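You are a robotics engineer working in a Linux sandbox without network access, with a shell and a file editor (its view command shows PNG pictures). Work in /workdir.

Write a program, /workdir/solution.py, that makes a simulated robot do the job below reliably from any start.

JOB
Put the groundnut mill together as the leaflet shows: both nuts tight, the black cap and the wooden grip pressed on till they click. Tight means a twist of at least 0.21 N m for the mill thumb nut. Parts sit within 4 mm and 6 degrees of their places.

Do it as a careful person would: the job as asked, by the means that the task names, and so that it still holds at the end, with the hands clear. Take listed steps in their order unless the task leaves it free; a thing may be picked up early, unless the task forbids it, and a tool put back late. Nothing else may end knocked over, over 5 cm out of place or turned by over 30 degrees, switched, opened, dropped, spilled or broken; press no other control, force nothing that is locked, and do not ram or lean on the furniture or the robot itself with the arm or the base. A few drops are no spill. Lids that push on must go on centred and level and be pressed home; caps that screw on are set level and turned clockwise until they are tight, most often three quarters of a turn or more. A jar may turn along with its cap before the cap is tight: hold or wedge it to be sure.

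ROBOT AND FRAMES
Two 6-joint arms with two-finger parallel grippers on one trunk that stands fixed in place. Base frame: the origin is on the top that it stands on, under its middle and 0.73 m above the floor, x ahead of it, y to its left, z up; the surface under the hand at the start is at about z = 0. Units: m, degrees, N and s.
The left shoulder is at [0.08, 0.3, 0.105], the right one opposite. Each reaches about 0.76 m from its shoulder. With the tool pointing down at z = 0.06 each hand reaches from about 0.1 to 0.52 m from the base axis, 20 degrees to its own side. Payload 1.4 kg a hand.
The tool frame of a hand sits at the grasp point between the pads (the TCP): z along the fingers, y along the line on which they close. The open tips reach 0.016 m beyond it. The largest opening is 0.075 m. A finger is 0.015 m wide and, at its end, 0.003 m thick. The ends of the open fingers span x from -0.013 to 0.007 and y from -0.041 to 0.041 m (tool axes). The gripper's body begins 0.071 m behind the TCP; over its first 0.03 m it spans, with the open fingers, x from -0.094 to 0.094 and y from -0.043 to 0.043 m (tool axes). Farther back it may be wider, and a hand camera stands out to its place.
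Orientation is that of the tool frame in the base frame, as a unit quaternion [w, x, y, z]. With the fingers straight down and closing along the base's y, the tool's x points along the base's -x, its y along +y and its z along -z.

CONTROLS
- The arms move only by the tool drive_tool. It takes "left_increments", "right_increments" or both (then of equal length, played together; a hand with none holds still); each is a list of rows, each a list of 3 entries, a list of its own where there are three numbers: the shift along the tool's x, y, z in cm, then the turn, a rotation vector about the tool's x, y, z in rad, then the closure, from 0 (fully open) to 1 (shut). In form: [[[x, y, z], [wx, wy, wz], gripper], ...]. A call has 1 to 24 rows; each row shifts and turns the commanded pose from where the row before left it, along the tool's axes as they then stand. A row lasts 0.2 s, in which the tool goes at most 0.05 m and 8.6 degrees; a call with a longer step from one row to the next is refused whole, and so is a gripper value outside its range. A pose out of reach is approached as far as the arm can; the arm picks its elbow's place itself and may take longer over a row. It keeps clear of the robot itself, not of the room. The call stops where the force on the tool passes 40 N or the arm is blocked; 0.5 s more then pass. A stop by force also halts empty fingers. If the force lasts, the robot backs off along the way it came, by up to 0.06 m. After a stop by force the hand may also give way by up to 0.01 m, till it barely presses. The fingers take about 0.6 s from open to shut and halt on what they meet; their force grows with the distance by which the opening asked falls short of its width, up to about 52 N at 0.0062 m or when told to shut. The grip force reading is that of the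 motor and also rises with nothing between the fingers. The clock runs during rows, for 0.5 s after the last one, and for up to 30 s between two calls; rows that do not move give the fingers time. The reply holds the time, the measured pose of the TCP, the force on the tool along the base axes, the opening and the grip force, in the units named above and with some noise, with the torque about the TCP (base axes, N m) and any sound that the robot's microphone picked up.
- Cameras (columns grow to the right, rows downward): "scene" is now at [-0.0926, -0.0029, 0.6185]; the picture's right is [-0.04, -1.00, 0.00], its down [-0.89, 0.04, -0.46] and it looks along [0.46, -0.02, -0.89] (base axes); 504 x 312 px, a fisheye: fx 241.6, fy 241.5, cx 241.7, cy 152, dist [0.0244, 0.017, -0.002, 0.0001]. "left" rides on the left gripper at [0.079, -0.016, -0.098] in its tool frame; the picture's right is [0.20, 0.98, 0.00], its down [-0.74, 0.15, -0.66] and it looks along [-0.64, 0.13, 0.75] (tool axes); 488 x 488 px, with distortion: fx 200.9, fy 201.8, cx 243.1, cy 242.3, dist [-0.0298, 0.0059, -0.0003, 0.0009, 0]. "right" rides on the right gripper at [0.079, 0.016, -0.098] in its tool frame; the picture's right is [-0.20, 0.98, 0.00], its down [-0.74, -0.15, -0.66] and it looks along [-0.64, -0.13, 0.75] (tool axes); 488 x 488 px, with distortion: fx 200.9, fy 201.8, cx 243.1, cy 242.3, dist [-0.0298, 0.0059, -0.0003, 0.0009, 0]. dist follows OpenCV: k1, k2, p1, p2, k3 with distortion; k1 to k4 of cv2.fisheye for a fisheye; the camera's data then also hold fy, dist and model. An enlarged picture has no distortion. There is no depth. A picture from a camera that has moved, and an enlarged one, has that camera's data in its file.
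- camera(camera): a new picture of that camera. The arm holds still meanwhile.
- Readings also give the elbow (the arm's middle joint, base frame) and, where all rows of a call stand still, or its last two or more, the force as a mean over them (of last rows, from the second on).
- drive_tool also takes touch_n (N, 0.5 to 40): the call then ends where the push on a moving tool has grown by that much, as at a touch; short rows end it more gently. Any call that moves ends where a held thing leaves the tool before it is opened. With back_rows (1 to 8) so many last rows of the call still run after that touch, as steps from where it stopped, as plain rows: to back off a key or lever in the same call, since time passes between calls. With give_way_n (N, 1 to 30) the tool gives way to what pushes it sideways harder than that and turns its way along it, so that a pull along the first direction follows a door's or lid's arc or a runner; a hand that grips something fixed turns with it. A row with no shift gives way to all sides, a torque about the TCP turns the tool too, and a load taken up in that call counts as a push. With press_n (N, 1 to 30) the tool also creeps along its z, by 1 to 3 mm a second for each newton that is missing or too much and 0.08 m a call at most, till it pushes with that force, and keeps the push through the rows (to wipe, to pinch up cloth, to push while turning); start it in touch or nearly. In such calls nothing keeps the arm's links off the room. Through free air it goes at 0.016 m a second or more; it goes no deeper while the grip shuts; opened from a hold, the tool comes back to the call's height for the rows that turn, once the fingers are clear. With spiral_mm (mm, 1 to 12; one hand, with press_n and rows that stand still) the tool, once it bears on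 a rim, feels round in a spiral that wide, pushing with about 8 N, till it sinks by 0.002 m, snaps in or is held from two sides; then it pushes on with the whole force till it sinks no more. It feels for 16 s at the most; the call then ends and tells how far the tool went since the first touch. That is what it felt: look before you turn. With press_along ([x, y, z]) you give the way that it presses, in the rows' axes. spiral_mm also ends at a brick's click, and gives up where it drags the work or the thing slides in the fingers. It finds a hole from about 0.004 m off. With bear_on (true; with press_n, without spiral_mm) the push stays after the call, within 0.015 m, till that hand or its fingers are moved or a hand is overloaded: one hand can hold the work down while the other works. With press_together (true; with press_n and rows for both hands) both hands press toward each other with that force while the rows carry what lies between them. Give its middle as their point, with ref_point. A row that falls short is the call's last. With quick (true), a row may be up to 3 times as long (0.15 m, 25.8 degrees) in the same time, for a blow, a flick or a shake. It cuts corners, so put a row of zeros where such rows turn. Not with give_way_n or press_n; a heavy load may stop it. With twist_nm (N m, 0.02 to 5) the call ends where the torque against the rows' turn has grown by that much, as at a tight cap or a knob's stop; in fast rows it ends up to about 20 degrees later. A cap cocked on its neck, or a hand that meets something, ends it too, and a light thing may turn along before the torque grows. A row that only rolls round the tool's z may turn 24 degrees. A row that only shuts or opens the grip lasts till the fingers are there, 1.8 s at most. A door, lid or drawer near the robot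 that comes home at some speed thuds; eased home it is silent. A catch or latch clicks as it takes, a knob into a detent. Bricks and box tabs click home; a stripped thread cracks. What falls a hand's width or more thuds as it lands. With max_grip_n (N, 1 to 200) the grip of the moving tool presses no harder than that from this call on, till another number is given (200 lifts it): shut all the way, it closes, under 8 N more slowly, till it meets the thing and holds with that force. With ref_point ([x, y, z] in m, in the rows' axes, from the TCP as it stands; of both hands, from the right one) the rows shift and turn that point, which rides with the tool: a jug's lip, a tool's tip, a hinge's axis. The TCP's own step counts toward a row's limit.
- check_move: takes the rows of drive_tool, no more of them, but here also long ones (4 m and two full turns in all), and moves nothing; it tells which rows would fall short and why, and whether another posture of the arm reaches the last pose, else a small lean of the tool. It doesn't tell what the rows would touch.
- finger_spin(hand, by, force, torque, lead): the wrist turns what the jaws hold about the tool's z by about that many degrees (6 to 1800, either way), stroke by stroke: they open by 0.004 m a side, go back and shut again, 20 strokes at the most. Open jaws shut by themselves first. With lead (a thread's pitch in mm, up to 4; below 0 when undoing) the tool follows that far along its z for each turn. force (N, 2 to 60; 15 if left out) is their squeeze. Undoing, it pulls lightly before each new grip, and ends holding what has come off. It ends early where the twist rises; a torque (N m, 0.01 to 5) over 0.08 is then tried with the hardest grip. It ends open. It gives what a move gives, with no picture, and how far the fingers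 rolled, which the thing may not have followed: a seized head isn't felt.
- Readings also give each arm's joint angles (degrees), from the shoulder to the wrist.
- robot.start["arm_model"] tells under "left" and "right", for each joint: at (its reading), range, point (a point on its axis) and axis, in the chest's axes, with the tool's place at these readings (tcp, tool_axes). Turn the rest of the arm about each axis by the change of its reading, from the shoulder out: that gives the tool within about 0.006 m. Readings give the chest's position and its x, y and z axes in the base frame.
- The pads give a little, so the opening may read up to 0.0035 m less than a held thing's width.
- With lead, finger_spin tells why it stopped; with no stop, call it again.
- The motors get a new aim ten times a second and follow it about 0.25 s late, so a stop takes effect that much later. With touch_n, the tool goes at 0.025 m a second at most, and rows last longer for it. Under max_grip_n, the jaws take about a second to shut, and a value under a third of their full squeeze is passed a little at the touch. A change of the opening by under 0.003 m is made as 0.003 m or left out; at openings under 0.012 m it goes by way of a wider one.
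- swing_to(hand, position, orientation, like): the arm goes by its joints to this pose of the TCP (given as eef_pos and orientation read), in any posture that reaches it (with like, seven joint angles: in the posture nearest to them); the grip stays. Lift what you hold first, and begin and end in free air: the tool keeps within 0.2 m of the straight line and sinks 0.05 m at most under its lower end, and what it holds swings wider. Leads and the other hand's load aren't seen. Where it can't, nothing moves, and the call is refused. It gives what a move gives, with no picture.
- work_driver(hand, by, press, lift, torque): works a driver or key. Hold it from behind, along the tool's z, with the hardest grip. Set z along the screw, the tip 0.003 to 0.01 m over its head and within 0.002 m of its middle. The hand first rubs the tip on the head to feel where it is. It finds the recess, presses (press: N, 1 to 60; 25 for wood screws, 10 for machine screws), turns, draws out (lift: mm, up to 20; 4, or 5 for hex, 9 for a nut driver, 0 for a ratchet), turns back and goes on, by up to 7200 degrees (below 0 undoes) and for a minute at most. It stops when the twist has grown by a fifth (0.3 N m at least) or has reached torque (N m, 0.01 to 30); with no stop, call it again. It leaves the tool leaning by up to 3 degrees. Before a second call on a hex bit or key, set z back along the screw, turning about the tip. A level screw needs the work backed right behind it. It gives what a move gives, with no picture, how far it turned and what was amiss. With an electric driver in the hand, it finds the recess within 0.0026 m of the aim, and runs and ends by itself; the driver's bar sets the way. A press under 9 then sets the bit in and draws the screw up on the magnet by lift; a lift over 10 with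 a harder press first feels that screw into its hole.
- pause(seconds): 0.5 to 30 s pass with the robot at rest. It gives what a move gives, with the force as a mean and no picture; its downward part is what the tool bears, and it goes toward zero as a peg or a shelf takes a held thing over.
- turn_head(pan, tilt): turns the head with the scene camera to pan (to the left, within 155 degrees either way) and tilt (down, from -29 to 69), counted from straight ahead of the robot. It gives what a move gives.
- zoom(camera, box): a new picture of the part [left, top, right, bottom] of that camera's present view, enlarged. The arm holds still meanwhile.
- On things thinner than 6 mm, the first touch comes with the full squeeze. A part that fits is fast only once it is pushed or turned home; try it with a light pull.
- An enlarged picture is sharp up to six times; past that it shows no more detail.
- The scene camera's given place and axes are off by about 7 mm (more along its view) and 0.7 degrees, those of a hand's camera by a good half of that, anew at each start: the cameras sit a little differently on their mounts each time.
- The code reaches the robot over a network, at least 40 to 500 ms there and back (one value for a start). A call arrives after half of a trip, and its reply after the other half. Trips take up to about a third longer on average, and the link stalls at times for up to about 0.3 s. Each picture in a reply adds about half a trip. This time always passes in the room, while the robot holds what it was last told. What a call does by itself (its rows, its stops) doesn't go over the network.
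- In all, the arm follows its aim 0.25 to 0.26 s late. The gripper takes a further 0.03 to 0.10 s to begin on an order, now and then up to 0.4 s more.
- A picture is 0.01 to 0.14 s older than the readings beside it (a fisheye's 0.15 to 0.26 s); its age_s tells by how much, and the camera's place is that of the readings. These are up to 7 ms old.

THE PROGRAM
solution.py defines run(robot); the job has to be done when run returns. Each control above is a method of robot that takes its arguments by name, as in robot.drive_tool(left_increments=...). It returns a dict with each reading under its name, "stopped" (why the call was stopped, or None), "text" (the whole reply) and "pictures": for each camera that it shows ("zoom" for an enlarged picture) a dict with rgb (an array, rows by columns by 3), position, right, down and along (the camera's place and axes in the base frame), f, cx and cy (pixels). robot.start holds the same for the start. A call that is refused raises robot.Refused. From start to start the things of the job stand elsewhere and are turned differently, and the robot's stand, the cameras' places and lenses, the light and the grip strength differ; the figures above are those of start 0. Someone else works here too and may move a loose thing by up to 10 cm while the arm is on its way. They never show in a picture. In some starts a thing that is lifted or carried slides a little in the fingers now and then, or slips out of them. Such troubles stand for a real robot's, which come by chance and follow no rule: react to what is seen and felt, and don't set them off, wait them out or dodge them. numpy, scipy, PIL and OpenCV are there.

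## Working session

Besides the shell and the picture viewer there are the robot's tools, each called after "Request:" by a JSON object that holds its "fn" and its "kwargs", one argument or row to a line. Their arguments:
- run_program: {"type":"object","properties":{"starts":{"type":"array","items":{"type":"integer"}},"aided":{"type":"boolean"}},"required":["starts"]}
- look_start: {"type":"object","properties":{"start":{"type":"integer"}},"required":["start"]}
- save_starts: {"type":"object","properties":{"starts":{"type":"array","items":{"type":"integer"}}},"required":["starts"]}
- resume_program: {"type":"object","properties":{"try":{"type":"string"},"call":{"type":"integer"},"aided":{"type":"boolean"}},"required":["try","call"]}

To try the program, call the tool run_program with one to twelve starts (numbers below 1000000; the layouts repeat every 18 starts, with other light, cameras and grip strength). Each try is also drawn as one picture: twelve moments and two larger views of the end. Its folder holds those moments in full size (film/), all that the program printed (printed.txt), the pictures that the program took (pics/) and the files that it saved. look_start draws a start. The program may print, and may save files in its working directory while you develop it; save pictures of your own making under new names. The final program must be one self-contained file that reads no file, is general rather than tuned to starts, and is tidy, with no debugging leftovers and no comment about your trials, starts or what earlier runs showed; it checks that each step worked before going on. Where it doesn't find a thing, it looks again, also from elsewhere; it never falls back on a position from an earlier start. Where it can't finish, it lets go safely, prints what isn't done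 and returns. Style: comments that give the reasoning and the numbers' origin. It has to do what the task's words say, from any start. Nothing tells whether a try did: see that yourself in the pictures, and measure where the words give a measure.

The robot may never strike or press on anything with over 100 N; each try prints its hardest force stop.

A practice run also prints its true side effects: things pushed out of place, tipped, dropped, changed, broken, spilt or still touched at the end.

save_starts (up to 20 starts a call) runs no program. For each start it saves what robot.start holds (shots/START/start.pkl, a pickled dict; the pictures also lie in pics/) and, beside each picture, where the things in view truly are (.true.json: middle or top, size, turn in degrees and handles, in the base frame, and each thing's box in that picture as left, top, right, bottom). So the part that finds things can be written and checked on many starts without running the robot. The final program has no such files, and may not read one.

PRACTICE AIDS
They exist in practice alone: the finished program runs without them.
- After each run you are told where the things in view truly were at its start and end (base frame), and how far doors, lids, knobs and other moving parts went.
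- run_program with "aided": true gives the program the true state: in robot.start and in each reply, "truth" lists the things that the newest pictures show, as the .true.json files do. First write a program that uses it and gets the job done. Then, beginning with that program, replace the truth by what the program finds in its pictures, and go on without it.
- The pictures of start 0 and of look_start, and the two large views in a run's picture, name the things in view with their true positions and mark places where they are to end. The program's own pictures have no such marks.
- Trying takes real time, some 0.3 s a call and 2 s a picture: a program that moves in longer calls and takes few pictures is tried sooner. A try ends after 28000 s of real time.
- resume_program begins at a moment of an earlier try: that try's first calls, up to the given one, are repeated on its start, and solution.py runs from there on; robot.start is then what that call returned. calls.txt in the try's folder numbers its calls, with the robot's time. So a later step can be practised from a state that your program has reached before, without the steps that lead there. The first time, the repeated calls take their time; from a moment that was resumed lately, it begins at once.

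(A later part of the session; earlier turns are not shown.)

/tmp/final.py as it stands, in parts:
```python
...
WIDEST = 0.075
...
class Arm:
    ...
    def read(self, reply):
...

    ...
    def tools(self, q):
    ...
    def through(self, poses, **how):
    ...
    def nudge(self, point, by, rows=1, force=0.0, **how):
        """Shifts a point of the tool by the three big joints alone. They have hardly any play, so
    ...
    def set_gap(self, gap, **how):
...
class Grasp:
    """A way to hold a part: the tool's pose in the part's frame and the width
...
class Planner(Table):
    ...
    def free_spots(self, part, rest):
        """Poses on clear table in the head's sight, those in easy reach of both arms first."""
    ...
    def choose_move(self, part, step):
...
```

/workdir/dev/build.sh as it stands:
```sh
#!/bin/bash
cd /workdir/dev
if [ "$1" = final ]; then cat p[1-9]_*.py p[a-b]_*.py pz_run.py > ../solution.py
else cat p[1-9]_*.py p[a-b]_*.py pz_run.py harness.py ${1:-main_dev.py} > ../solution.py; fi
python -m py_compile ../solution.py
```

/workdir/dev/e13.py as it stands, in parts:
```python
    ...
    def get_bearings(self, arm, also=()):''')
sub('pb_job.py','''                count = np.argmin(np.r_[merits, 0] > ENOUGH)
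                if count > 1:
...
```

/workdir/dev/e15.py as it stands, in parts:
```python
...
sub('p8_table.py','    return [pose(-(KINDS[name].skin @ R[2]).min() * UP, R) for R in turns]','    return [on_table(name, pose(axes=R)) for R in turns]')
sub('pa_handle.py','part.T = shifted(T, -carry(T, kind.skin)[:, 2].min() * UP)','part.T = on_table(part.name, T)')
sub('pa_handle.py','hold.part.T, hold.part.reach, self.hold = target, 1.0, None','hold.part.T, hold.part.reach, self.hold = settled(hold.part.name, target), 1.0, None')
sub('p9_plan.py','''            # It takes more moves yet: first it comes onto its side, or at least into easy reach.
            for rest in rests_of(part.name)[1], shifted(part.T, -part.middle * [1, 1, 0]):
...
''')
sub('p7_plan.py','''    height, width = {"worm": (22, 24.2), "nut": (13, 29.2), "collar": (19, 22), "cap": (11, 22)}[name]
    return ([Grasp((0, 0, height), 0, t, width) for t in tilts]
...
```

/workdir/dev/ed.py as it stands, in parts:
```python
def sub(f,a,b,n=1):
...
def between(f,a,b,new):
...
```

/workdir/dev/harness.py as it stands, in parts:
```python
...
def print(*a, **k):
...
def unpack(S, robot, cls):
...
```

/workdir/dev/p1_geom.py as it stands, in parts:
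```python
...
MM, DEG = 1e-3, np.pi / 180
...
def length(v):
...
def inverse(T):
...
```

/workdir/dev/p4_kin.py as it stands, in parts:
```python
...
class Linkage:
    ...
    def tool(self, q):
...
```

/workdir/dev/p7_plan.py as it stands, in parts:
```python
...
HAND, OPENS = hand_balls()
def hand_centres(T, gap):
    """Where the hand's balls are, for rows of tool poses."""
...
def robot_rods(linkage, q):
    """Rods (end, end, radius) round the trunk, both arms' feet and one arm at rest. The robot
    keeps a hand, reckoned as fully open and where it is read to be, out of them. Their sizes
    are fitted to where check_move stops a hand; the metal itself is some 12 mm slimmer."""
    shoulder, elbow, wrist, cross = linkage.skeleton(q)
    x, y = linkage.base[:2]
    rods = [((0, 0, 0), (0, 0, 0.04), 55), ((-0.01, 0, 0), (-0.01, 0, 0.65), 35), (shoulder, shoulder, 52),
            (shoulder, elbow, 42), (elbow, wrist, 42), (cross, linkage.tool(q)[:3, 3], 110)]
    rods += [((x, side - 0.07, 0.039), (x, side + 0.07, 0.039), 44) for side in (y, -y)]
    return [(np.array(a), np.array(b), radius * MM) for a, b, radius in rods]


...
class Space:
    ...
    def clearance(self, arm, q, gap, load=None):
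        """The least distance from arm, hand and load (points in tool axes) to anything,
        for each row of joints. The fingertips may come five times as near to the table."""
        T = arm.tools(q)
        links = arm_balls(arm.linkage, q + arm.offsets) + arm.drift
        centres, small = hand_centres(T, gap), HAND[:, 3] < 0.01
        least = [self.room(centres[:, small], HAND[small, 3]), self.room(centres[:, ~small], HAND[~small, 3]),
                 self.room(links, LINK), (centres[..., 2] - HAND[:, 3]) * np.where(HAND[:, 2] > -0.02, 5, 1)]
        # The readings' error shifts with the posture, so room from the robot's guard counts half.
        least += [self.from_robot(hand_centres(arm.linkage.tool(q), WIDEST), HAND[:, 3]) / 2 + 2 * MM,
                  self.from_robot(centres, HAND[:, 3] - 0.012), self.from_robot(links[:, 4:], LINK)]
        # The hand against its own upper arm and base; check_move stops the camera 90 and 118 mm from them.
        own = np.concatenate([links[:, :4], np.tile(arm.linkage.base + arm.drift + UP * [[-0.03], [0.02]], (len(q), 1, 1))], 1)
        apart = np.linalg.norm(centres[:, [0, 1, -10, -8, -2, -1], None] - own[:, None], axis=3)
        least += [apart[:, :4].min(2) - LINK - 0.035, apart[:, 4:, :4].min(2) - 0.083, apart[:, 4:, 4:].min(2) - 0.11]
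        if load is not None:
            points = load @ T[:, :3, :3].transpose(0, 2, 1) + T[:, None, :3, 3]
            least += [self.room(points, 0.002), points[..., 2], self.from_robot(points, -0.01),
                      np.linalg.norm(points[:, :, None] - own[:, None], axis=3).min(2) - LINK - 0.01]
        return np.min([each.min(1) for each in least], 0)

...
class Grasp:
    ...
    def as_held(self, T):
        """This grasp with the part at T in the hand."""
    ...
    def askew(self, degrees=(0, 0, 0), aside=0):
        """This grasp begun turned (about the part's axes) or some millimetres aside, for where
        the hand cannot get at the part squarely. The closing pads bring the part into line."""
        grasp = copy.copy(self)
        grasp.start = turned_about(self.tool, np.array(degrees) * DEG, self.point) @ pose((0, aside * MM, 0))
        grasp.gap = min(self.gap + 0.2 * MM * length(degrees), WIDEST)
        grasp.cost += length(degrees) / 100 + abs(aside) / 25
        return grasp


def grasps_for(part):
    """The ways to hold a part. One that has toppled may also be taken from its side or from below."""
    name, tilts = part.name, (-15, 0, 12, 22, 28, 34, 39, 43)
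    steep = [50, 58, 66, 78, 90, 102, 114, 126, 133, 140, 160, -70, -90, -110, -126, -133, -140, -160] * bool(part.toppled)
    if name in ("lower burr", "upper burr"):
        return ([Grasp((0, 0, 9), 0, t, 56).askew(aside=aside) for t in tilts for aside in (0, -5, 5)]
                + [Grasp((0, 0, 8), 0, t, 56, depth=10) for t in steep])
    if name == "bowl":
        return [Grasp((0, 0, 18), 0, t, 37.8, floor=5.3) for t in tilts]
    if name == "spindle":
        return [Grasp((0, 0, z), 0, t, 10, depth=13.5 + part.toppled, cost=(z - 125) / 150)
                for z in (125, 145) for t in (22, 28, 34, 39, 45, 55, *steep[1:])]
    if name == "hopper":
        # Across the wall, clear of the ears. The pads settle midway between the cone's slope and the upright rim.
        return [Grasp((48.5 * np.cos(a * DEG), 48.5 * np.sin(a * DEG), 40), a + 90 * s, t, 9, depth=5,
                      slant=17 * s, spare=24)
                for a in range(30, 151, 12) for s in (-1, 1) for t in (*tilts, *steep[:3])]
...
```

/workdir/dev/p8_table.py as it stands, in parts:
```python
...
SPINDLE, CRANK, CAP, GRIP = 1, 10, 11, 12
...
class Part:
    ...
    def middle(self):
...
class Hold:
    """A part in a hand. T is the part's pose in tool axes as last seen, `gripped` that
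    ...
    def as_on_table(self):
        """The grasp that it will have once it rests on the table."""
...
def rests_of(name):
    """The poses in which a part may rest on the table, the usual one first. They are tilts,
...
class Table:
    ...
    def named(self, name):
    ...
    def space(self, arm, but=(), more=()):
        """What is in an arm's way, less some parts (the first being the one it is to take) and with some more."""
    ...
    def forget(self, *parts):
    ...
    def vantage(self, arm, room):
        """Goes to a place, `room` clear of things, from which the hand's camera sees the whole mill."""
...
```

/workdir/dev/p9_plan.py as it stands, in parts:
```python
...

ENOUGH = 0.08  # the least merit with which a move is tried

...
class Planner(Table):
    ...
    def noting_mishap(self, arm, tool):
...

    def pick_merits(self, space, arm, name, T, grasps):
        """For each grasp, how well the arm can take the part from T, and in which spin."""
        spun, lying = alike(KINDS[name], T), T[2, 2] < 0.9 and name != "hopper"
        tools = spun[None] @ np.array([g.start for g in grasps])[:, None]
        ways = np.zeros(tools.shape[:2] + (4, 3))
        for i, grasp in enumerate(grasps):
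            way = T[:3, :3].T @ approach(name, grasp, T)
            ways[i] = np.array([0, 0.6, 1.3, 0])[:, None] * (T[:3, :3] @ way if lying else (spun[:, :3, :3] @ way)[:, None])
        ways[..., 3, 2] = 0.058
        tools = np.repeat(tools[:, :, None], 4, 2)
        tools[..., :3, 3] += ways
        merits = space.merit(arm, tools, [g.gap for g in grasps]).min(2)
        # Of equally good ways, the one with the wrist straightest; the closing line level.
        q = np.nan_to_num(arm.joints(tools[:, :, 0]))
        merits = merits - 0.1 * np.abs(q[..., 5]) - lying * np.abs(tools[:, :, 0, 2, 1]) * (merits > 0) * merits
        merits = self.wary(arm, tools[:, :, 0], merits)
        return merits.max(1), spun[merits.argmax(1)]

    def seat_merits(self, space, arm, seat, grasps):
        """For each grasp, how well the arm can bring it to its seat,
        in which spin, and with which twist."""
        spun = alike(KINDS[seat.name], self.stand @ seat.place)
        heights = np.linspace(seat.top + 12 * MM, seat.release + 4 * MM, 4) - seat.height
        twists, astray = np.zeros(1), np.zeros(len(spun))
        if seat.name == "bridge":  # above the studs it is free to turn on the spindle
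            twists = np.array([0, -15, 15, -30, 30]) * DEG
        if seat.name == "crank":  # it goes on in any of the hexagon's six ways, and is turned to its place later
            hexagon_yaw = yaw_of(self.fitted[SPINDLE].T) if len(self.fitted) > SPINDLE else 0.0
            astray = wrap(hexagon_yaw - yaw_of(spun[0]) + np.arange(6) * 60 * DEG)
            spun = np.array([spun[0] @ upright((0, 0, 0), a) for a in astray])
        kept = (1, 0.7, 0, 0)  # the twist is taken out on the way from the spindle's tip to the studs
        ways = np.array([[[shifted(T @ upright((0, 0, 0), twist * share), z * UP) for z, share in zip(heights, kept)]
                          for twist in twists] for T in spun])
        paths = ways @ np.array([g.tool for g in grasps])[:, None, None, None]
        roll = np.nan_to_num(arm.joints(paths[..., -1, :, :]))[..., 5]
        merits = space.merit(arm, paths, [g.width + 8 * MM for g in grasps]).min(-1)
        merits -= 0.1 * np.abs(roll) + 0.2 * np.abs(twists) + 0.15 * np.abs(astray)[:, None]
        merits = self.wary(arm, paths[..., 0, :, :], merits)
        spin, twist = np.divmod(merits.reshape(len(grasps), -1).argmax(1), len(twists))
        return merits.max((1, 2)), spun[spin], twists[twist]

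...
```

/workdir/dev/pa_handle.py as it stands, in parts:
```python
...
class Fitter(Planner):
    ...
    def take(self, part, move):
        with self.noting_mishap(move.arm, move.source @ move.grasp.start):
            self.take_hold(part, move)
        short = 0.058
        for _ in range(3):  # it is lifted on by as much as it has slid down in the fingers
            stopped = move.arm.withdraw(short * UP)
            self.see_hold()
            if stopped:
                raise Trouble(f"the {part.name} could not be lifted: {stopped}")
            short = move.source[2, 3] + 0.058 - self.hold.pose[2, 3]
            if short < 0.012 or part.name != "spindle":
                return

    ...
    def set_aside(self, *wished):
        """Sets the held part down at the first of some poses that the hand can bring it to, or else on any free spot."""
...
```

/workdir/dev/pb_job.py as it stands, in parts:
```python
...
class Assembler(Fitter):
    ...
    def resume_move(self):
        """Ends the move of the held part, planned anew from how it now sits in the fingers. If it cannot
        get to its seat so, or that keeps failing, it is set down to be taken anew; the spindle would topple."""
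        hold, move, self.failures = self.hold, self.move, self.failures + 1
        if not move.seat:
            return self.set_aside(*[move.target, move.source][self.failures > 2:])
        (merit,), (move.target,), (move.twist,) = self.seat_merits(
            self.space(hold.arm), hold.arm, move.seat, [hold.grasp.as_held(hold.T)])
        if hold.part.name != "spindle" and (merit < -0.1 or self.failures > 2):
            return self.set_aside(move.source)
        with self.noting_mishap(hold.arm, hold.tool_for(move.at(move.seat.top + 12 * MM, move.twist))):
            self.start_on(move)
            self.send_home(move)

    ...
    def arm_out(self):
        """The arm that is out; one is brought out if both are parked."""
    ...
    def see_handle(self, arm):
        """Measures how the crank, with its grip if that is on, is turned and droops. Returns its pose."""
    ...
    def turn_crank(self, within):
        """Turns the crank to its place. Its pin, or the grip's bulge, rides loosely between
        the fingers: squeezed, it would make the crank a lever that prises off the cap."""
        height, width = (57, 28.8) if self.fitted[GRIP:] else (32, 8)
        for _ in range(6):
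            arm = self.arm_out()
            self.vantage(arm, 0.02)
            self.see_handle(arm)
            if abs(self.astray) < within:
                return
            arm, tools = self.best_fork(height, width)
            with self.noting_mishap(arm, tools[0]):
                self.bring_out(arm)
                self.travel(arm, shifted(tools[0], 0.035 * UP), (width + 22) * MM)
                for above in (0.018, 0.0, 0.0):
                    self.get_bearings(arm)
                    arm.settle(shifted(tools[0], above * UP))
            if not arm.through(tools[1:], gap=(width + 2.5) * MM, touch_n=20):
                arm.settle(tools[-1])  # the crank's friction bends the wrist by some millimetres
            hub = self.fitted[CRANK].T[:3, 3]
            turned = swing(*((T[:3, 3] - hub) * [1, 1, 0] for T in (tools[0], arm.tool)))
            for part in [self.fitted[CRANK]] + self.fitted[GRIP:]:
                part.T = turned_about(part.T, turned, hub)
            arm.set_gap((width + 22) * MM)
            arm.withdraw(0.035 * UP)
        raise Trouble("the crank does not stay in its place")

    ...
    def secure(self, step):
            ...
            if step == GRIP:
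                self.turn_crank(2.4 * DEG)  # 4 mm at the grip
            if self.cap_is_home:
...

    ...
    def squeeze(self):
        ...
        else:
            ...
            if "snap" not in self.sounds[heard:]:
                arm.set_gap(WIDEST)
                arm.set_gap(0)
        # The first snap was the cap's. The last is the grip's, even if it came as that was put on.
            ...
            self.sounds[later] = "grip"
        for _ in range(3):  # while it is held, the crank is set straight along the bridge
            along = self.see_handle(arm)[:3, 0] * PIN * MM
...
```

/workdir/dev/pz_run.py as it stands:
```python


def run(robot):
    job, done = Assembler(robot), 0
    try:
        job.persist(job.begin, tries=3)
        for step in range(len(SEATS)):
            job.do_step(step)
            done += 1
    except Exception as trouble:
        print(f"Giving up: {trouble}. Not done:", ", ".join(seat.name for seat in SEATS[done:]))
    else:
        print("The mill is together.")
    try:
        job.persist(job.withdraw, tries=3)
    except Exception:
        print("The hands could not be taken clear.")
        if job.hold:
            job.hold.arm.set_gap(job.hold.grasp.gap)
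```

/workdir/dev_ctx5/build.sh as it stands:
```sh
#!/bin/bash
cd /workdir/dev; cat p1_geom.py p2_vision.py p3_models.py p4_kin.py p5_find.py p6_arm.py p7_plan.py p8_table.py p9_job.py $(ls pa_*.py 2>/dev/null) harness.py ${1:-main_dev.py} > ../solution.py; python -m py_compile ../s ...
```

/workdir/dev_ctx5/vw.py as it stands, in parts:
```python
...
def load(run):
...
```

```bash
cd /workdir/dev; mkdir -p bak/v046; cp p[1-9]_*.py p[abz]_*.py bak/v046/; cat > /tmp/e.py <<'E'
from ed import *
sub('p7_plan.py','''    keeps a hand, reckoned as fully open and where it is read to be, out of them. Their sizes
    are fitted to where check_move stops a hand; the metal itself is some 12 mm slimmer."""''','''    keeps a hand, as it is read to stand, out of them. Their sizes are fitted to
    where check_move stops a hand; the metal itself is some 12 mm slimmer."""''')
sub('p7_plan.py','hand_centres(arm.linkage.tool(q), WIDEST), HAND[:, 3]) / 2','hand_centres(arm.linkage.tool(q), gap), HAND[:, 3]) / 2')
sub('p7_plan.py','''        grasp.cost += length(degrees) / 100 + abs(aside) / 25
        return grasp

''','''        grasp.cost += length(degrees) / 100 + abs(aside) / 25
        return grasp

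    def wide_open(self):
        grasp = copy.copy(self)
        grasp.gap, grasp.cost = WIDEST, self.cost + 0.02
        return grasp

''')
sub('p7_plan.py','''def grasps_for(part):
    """The ways to hold a part. One that has toppled may also be taken from its side or from below."""
''','''def grasps_for(part):
    """The ways to take a part. Wide open, the fingers get 12 mm farther round the trunk's foot."""
    grasps = holds_on(part)
    return grasps + [grasp.wide_open() for grasp in grasps if length(part.middle[:2]) < 0.12]


def holds_on(part):
    """The ways to hold a part. One that has toppled may also be taken from its side or from below."""
''')
# spindle slide
sub('p9_plan.py','''    def pick_merits(self, space, arm, name, T, grasps):''','''    def slide_of(self, name):
        """The spare height planned for a part. The spindle may slide in the
        fingers until they meet its hexagon, and the hand then has to go that much higher."""
        return 0.04 * (name == "spindle" and not self.daring and not self.hold)

    def pick_merits(self, space, arm, name, T, grasps):''')
sub('p9_plan.py','ways[..., 3, 2] = 0.058','ways[..., 3, 2] = LIFT + self.slide_of(name)')
sub('p9_plan.py','''ENOUGH = 0.08 ''','''LIFT = 0.058  # takes the spindle out of its holder, and any other part over its neighbours
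ENOUGH = 0.08 ''')
sub('p9_plan.py','np.linspace(seat.top + 12 * MM, seat.release + 4 * MM, 4)','np.linspace(seat.top + 12 * MM + self.slide_of(seat.name), seat.release + 4 * MM, 4)')
sub('pa_handle.py','short = 0.058','short = LIFT')
sub('pa_handle.py','move.source[2, 3] + 0.058 -','move.source[2, 3] + LIFT -')
between('pb_job.py','''        """Ends the move of the held part''','''        with self.noting_mishap(hold.arm''','''        """Ends the move of the held part, planned anew from how it now sits in the fingers. If it cannot get to its
        seat so, or that keeps failing, it is set down to be taken anew. The spindle may topple then, so it gets more tries."""
        hold, move, self.failures = self.hold, self.move, self.failures + 1
        if not move.seat:
            return self.set_aside(*[move.target, move.source][self.failures > 2:])
        (merit,), (move.target,), (move.twist,) = self.seat_merits(
            self.space(hold.arm), hold.arm, move.seat, [hold.grasp.as_held(hold.T)])
        if self.failures > 5 or hold.part.name != "spindle" and (merit < -0.1 or self.failures > 2):
            return self.set_aside(move.source)
''')
E
cat ed.py; PYTHONPATH=. python /tmp/e.py; sed -n '/def resume_move/,/def send_home/p' pb_job.py
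```

```text
def sub(f,a,b,n=1):
    s=open(f).read(); assert s.count(a)>=1,(f,a[:60]); open(f,'w').write(s.replace(a,b,n))
def between(f,a,b,new):
    s=open(f).read(); i=s.index(a); j=s.index(b,i) if b else len(s); open(f,'w').write(s[:i]+new+s[j:])
    def resume_move(self):
        """Ends the move of the held part, planned anew from how it now sits in the fingers. If it cannot get to its
        seat so, or that keeps failing, it is set down to be taken anew. The spindle may topple then, so it gets more tries."""
        hold, move, self.failures = self.hold, self.move, self.failures + 1
        if not move.seat:
            return self.set_aside(*[move.target, move.source][self.failures > 2:])
        (merit,), (move.target,), (move.twist,) = self.seat_merits(
            self.space(hold.arm), hold.arm, move.seat, [hold.grasp.as_held(hold.T)])
        if self.failures > 5 or hold.part.name != "spindle" and (merit < -0.1 or self.failures > 2):
            return self.set_aside(move.source)
        with self.noting_mishap(hold.arm, hold.tool_for(move.at(move.seat.top + 12 * MM, move.twist))):
            self.start_on(move)
            self.send_home(move)

    def send_home(self, move):
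```

```bash
cd /workdir/dev; ./build.sh; cat > t96.py <<'E'
exec(open('vw.py').read())
import time
class R: pass
for run in ('046_start61','046_start58','046_start68'):
  J=unpack(pickle.load(open(f'/workdir/runs/{run}/state_1.pkl','rb')),R(),Assembler)
  part=J.named('spindle')[0]
  m=J.choose_move(part,1); print(run,m.arm.side,m.merit,np.arccos(-m.grasp.tool[2,2])/DEG,m.grasp.point)
  for arm in J.arms:
    for t in (28,39,55):
      g=Grasp((0,0,160),0,t,10,depth=13.5)
      J.hold=Hold(arm,part,g,inverse(g.tool)); sp=J.space(arm); t0=time.time(); best=-9
      spots=J.free_spots(part,rests_of('spindle')[1])
      for i,T in enumerate(spots):
        (merit,),(target,)=J.pick_merits(sp,arm,'spindle',T,[J.hold.as_on_table()]); best=max(best,merit)
        if merit>-0.1: break
      print('  ',arm.side,t,i,len(spots),'%.2f'%best,'%.0fs'%(time.time()-t0))
  J.hold=None
E
python t96.py
```

```text
046_start61 right 0.8680459676790424 45.00000000000001 [0.   0.   0.12]
   left 28 120 121 -0.11 1s
   left 39 120 121 -0.19 1s
   left 55 120 121 -0.15 1s
   right 28 120 121 -0.17 1s
   right 39 120 121 -0.21 1s
   right 55 16 121 -0.09 0s
046_start58 right 0.9477506324535764 34.00000000000001 [0.   0.   0.12]
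   left 28 97 98 -0.21 1s
   left 39 97 98 -0.23 1s
   left 55 97 98 -0.23 1s
   right 28 97 98 -0.23 1s
   right 39 97 98 -0.23 1s
   right 55 50 98 -0.08 0s
046_start68 left 0.8475727557829327 55.00000000000001 [0.   0.   0.12]
   left 28 157 158 -0.14 1s
   left 39 157 158 -0.21 1s
   left 55 109 158 -0.04 1s
   right 28 157 158 -0.13 1s
   right 39 103 158 -0.04 1s
   right 55 90 158 -0.05 1s
```

```bash
cd /workdir/dev; cat > /tmp/e.py <<'E'
from ed import *
between('pb_job.py','''        """Ends the move of the held part''','''        with self.noting_mishap(hold.arm''','''        """Ends the move of the held part, planned anew from how it now sits in the fingers.
        If it cannot get to its seat so, or that keeps failing, it is set down to be taken anew."""
        hold, move, self.failures = self.hold, self.move, self.failures + 1
        if not move.seat:
            return self.set_aside(*[move.target, move.source][self.failures > 2:])
        (merit,), (move.target,), (move.twist,) = self.seat_merits(
            self.space(hold.arm), hold.arm, move.seat, [hold.grasp.as_held(hold.T)])
        if hold.part.name != "spindle" and (merit < -0.1 or self.failures > 2):
            return self.set_aside(move.source)
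        if self.failures > 5:  # a last resort for the spindle, which will topple
            self.set_aside(move.source)
            return self.forget(hold.part)
''')
between('pb_job.py','''        for _ in range(3):  # while it is held''','''        arm.set_gap(WIDEST)
        arm.nudge(tips, -1.5''','')
sub('pb_job.py','''        for _ in range(6):
            arm = self.arm_out()
            self.vantage(arm, 0.02)
            self.see_handle(arm)
            if abs(self.astray) < within:''','''        for attempt in range(7):
            arm = self.arm_out()
            self.vantage(arm, 0.02)
            self.see_handle(arm)
            if abs(self.astray) < within + 0.3 * DEG * attempt:''')
between('pb_job.py','''            if not arm.through(tools[1:], gap''','''            hub = self.fitted[CRANK].T''','''            stopped = arm.through(tools[:-1], gap=(width + 2.5) * MM, touch_n=20)
            for _ in range(3):  # the wrist overshoots by some millimetres, so the last of the way goes in nudges
                stopped = stopped or arm.nudge(np.zeros(3), 0.75 * (tools[-1] - arm.tool)[:3, 3], 2)
''')
sub('pb_job.py','self.turn_crank(2.4 * DEG)  # 4 mm at the grip','self.turn_crank(1.3 * DEG)  # 2 mm at the grip')
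E
PYTHONPATH=. python /tmp/e.py; sed -n '/def best_fork/,/def cap_is_home/p' pb_job.py; sed -n '/heard = len/,/does not click/p' pb_job.py; ./build.sh; (SEED=3 timeout 570 python plan17.py 4 7 2 0 > /tmp/plan.txt 2>&1; cat /tmp/plan.txt)
```

```text
    def best_fork(self, height, width):
        """The arm and the tool poses that lead the crank's end farthest towards its place, with the
        fingers at `height` on either side of it. They need not turn with it within 50 degrees."""
        crank, best = self.fitted[CRANK], (0, None, None)
        # It trails the fingers by its play, so they go that much farther.
        yaws = yaw_of(crank.T) - np.linspace(0, self.astray + np.sign(self.astray) * 1.2 / PIN,
                                             int(abs(self.astray) / (4 * DEG)) + 2)
        ends = [carry(turned_about(crank.T, (yaw - yaws[0]) * UP, crank.T[:3, 3]), [PIN * MM, 0, height * MM]) for yaw in yaws]
        for arm in self.arms:
            space = self.space(arm, [crank] + self.fitted[GRIP:])
            for heading, tilt in np.ndindex(24, 5):
                fork = Grasp((0, 0, 0), 15 * heading, 22 + 8 * tilt, width, floor=-12)
                tools, square = np.array([shifted(fork.tool, end) for end in ends]), np.abs(np.cos(yaws - 15 * heading * DEG))
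                merits = np.where(square > 0.64, space.merit(arm, lifted(tools, [0, 0.03]), fork.gap).min(1), 0)
                merits[0] = self.wary(arm, tools[0], merits[0])
                count = np.argmin(np.r_[merits, 0] > ENOUGH)
                if count > 1:
                    worth = count - fork.cost + 0.1 * (not is_parked(arm)) + 0.4 * (
                        merits[:count].min() + square[count - 1] + self.stand_in_view(arm, tools[0]))
                    best = max(best, (worth, arm, tools[:count]), key=lambda b: b[0])
        if best[1] is None:
            raise Trouble("no hand gets at the crank's end")
        return best[1:]

    def turn_crank(self, within):
        """Turns the crank to its place. Its pin, or the grip's bulge, rides loosely between
        the fingers: squeezed, it would make the crank a lever that prises off the cap."""
        height, width = (57, 28.8) if self.fitted[GRIP:] else (32, 8)
        for attempt in range(7):
            arm = self.arm_out()
            self.vantage(arm, 0.02)
            self.see_handle(arm)
            if abs(self.astray) < within + 0.3 * DEG * attempt:
                return
            arm, tools = self.best_fork(height, width)
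            with self.noting_mishap(arm, tools[0]):
                self.bring_out(arm)
                self.travel(arm, shifted(tools[0], 0.035 * UP), (width + 22) * MM)
                for above in (0.018, 0.0, 0.0):
                    self.get_bearings(arm)
                    arm.settle(shifted(tools[0], above * UP))
            stopped = arm.through(tools[:-1], gap=(width + 2.5) * MM, touch_n=20)
            for _ in range(3):  # the wrist overshoots by some millimetres, so the last of the way goes in nudges
                stopped = stopped or arm.nudge(np.zeros(3), 0.75 * (tools[-1] - arm.tool)[:3, 3], 2)
            hub = self.fitted[CRANK].T[:3, 3]
            turned = swing(*((T[:3, 3] - hub) * [1, 1, 0] for T in (tools[0], arm.tool)))
            for part in [self.fitted[CRANK]] + self.fitted[GRIP:]:
                part.T = turned_about(part.T, turned, hub)
            arm.set_gap((width + 22) * MM)
            arm.withdraw(0.035 * UP)
        raise Trouble("the crank does not stay in its place")

    # ---- the cap and the grip

    @property
    def cap_is_home(self):
        heard = len(self.sounds)
        for _ in range(3):
            if "snap" not in self.sounds[heard:]:
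                arm.set_gap(WIDEST)
                arm.set_gap(0)
        # The first snap was the cap's. The last is the grip's, even if it came as that was put on.
        for later in [i for i, sound in enumerate(self.sounds) if sound == "snap"][1:][-1:]:
            self.sounds[later] = "grip"
        arm.set_gap(WIDEST)
        arm.nudge(tips, -1.5 * MM * UP)
        arm.nudge(tips, -0.045 * arm.tool[:3, 2], 6)
        if "grip" not in self.sounds:
            raise Trouble("the grip does not click")
7 cpu 30 missing [] | nut:r> 1.37 | crank:l 0.74 | fork l 68 | grip:r h10 t82 0.76
4 cpu 34 missing [] | crank:l skew14 0.47 | cap:l 0.83 TUCK | fork r -93 | grip:r h-0 t98 0.62
2 cpu 30 missing [] | swivel l 63 | crank:l 0.70 | fork l 46 | grip:l h-20 t106 0.41
[ 0.61 -0.26  0.01]
0 cpu 32 missing ['grip'] | crank:l 0.61 | fork r -112 | fork r -31 | grip:r h-89 t50 0.50
```

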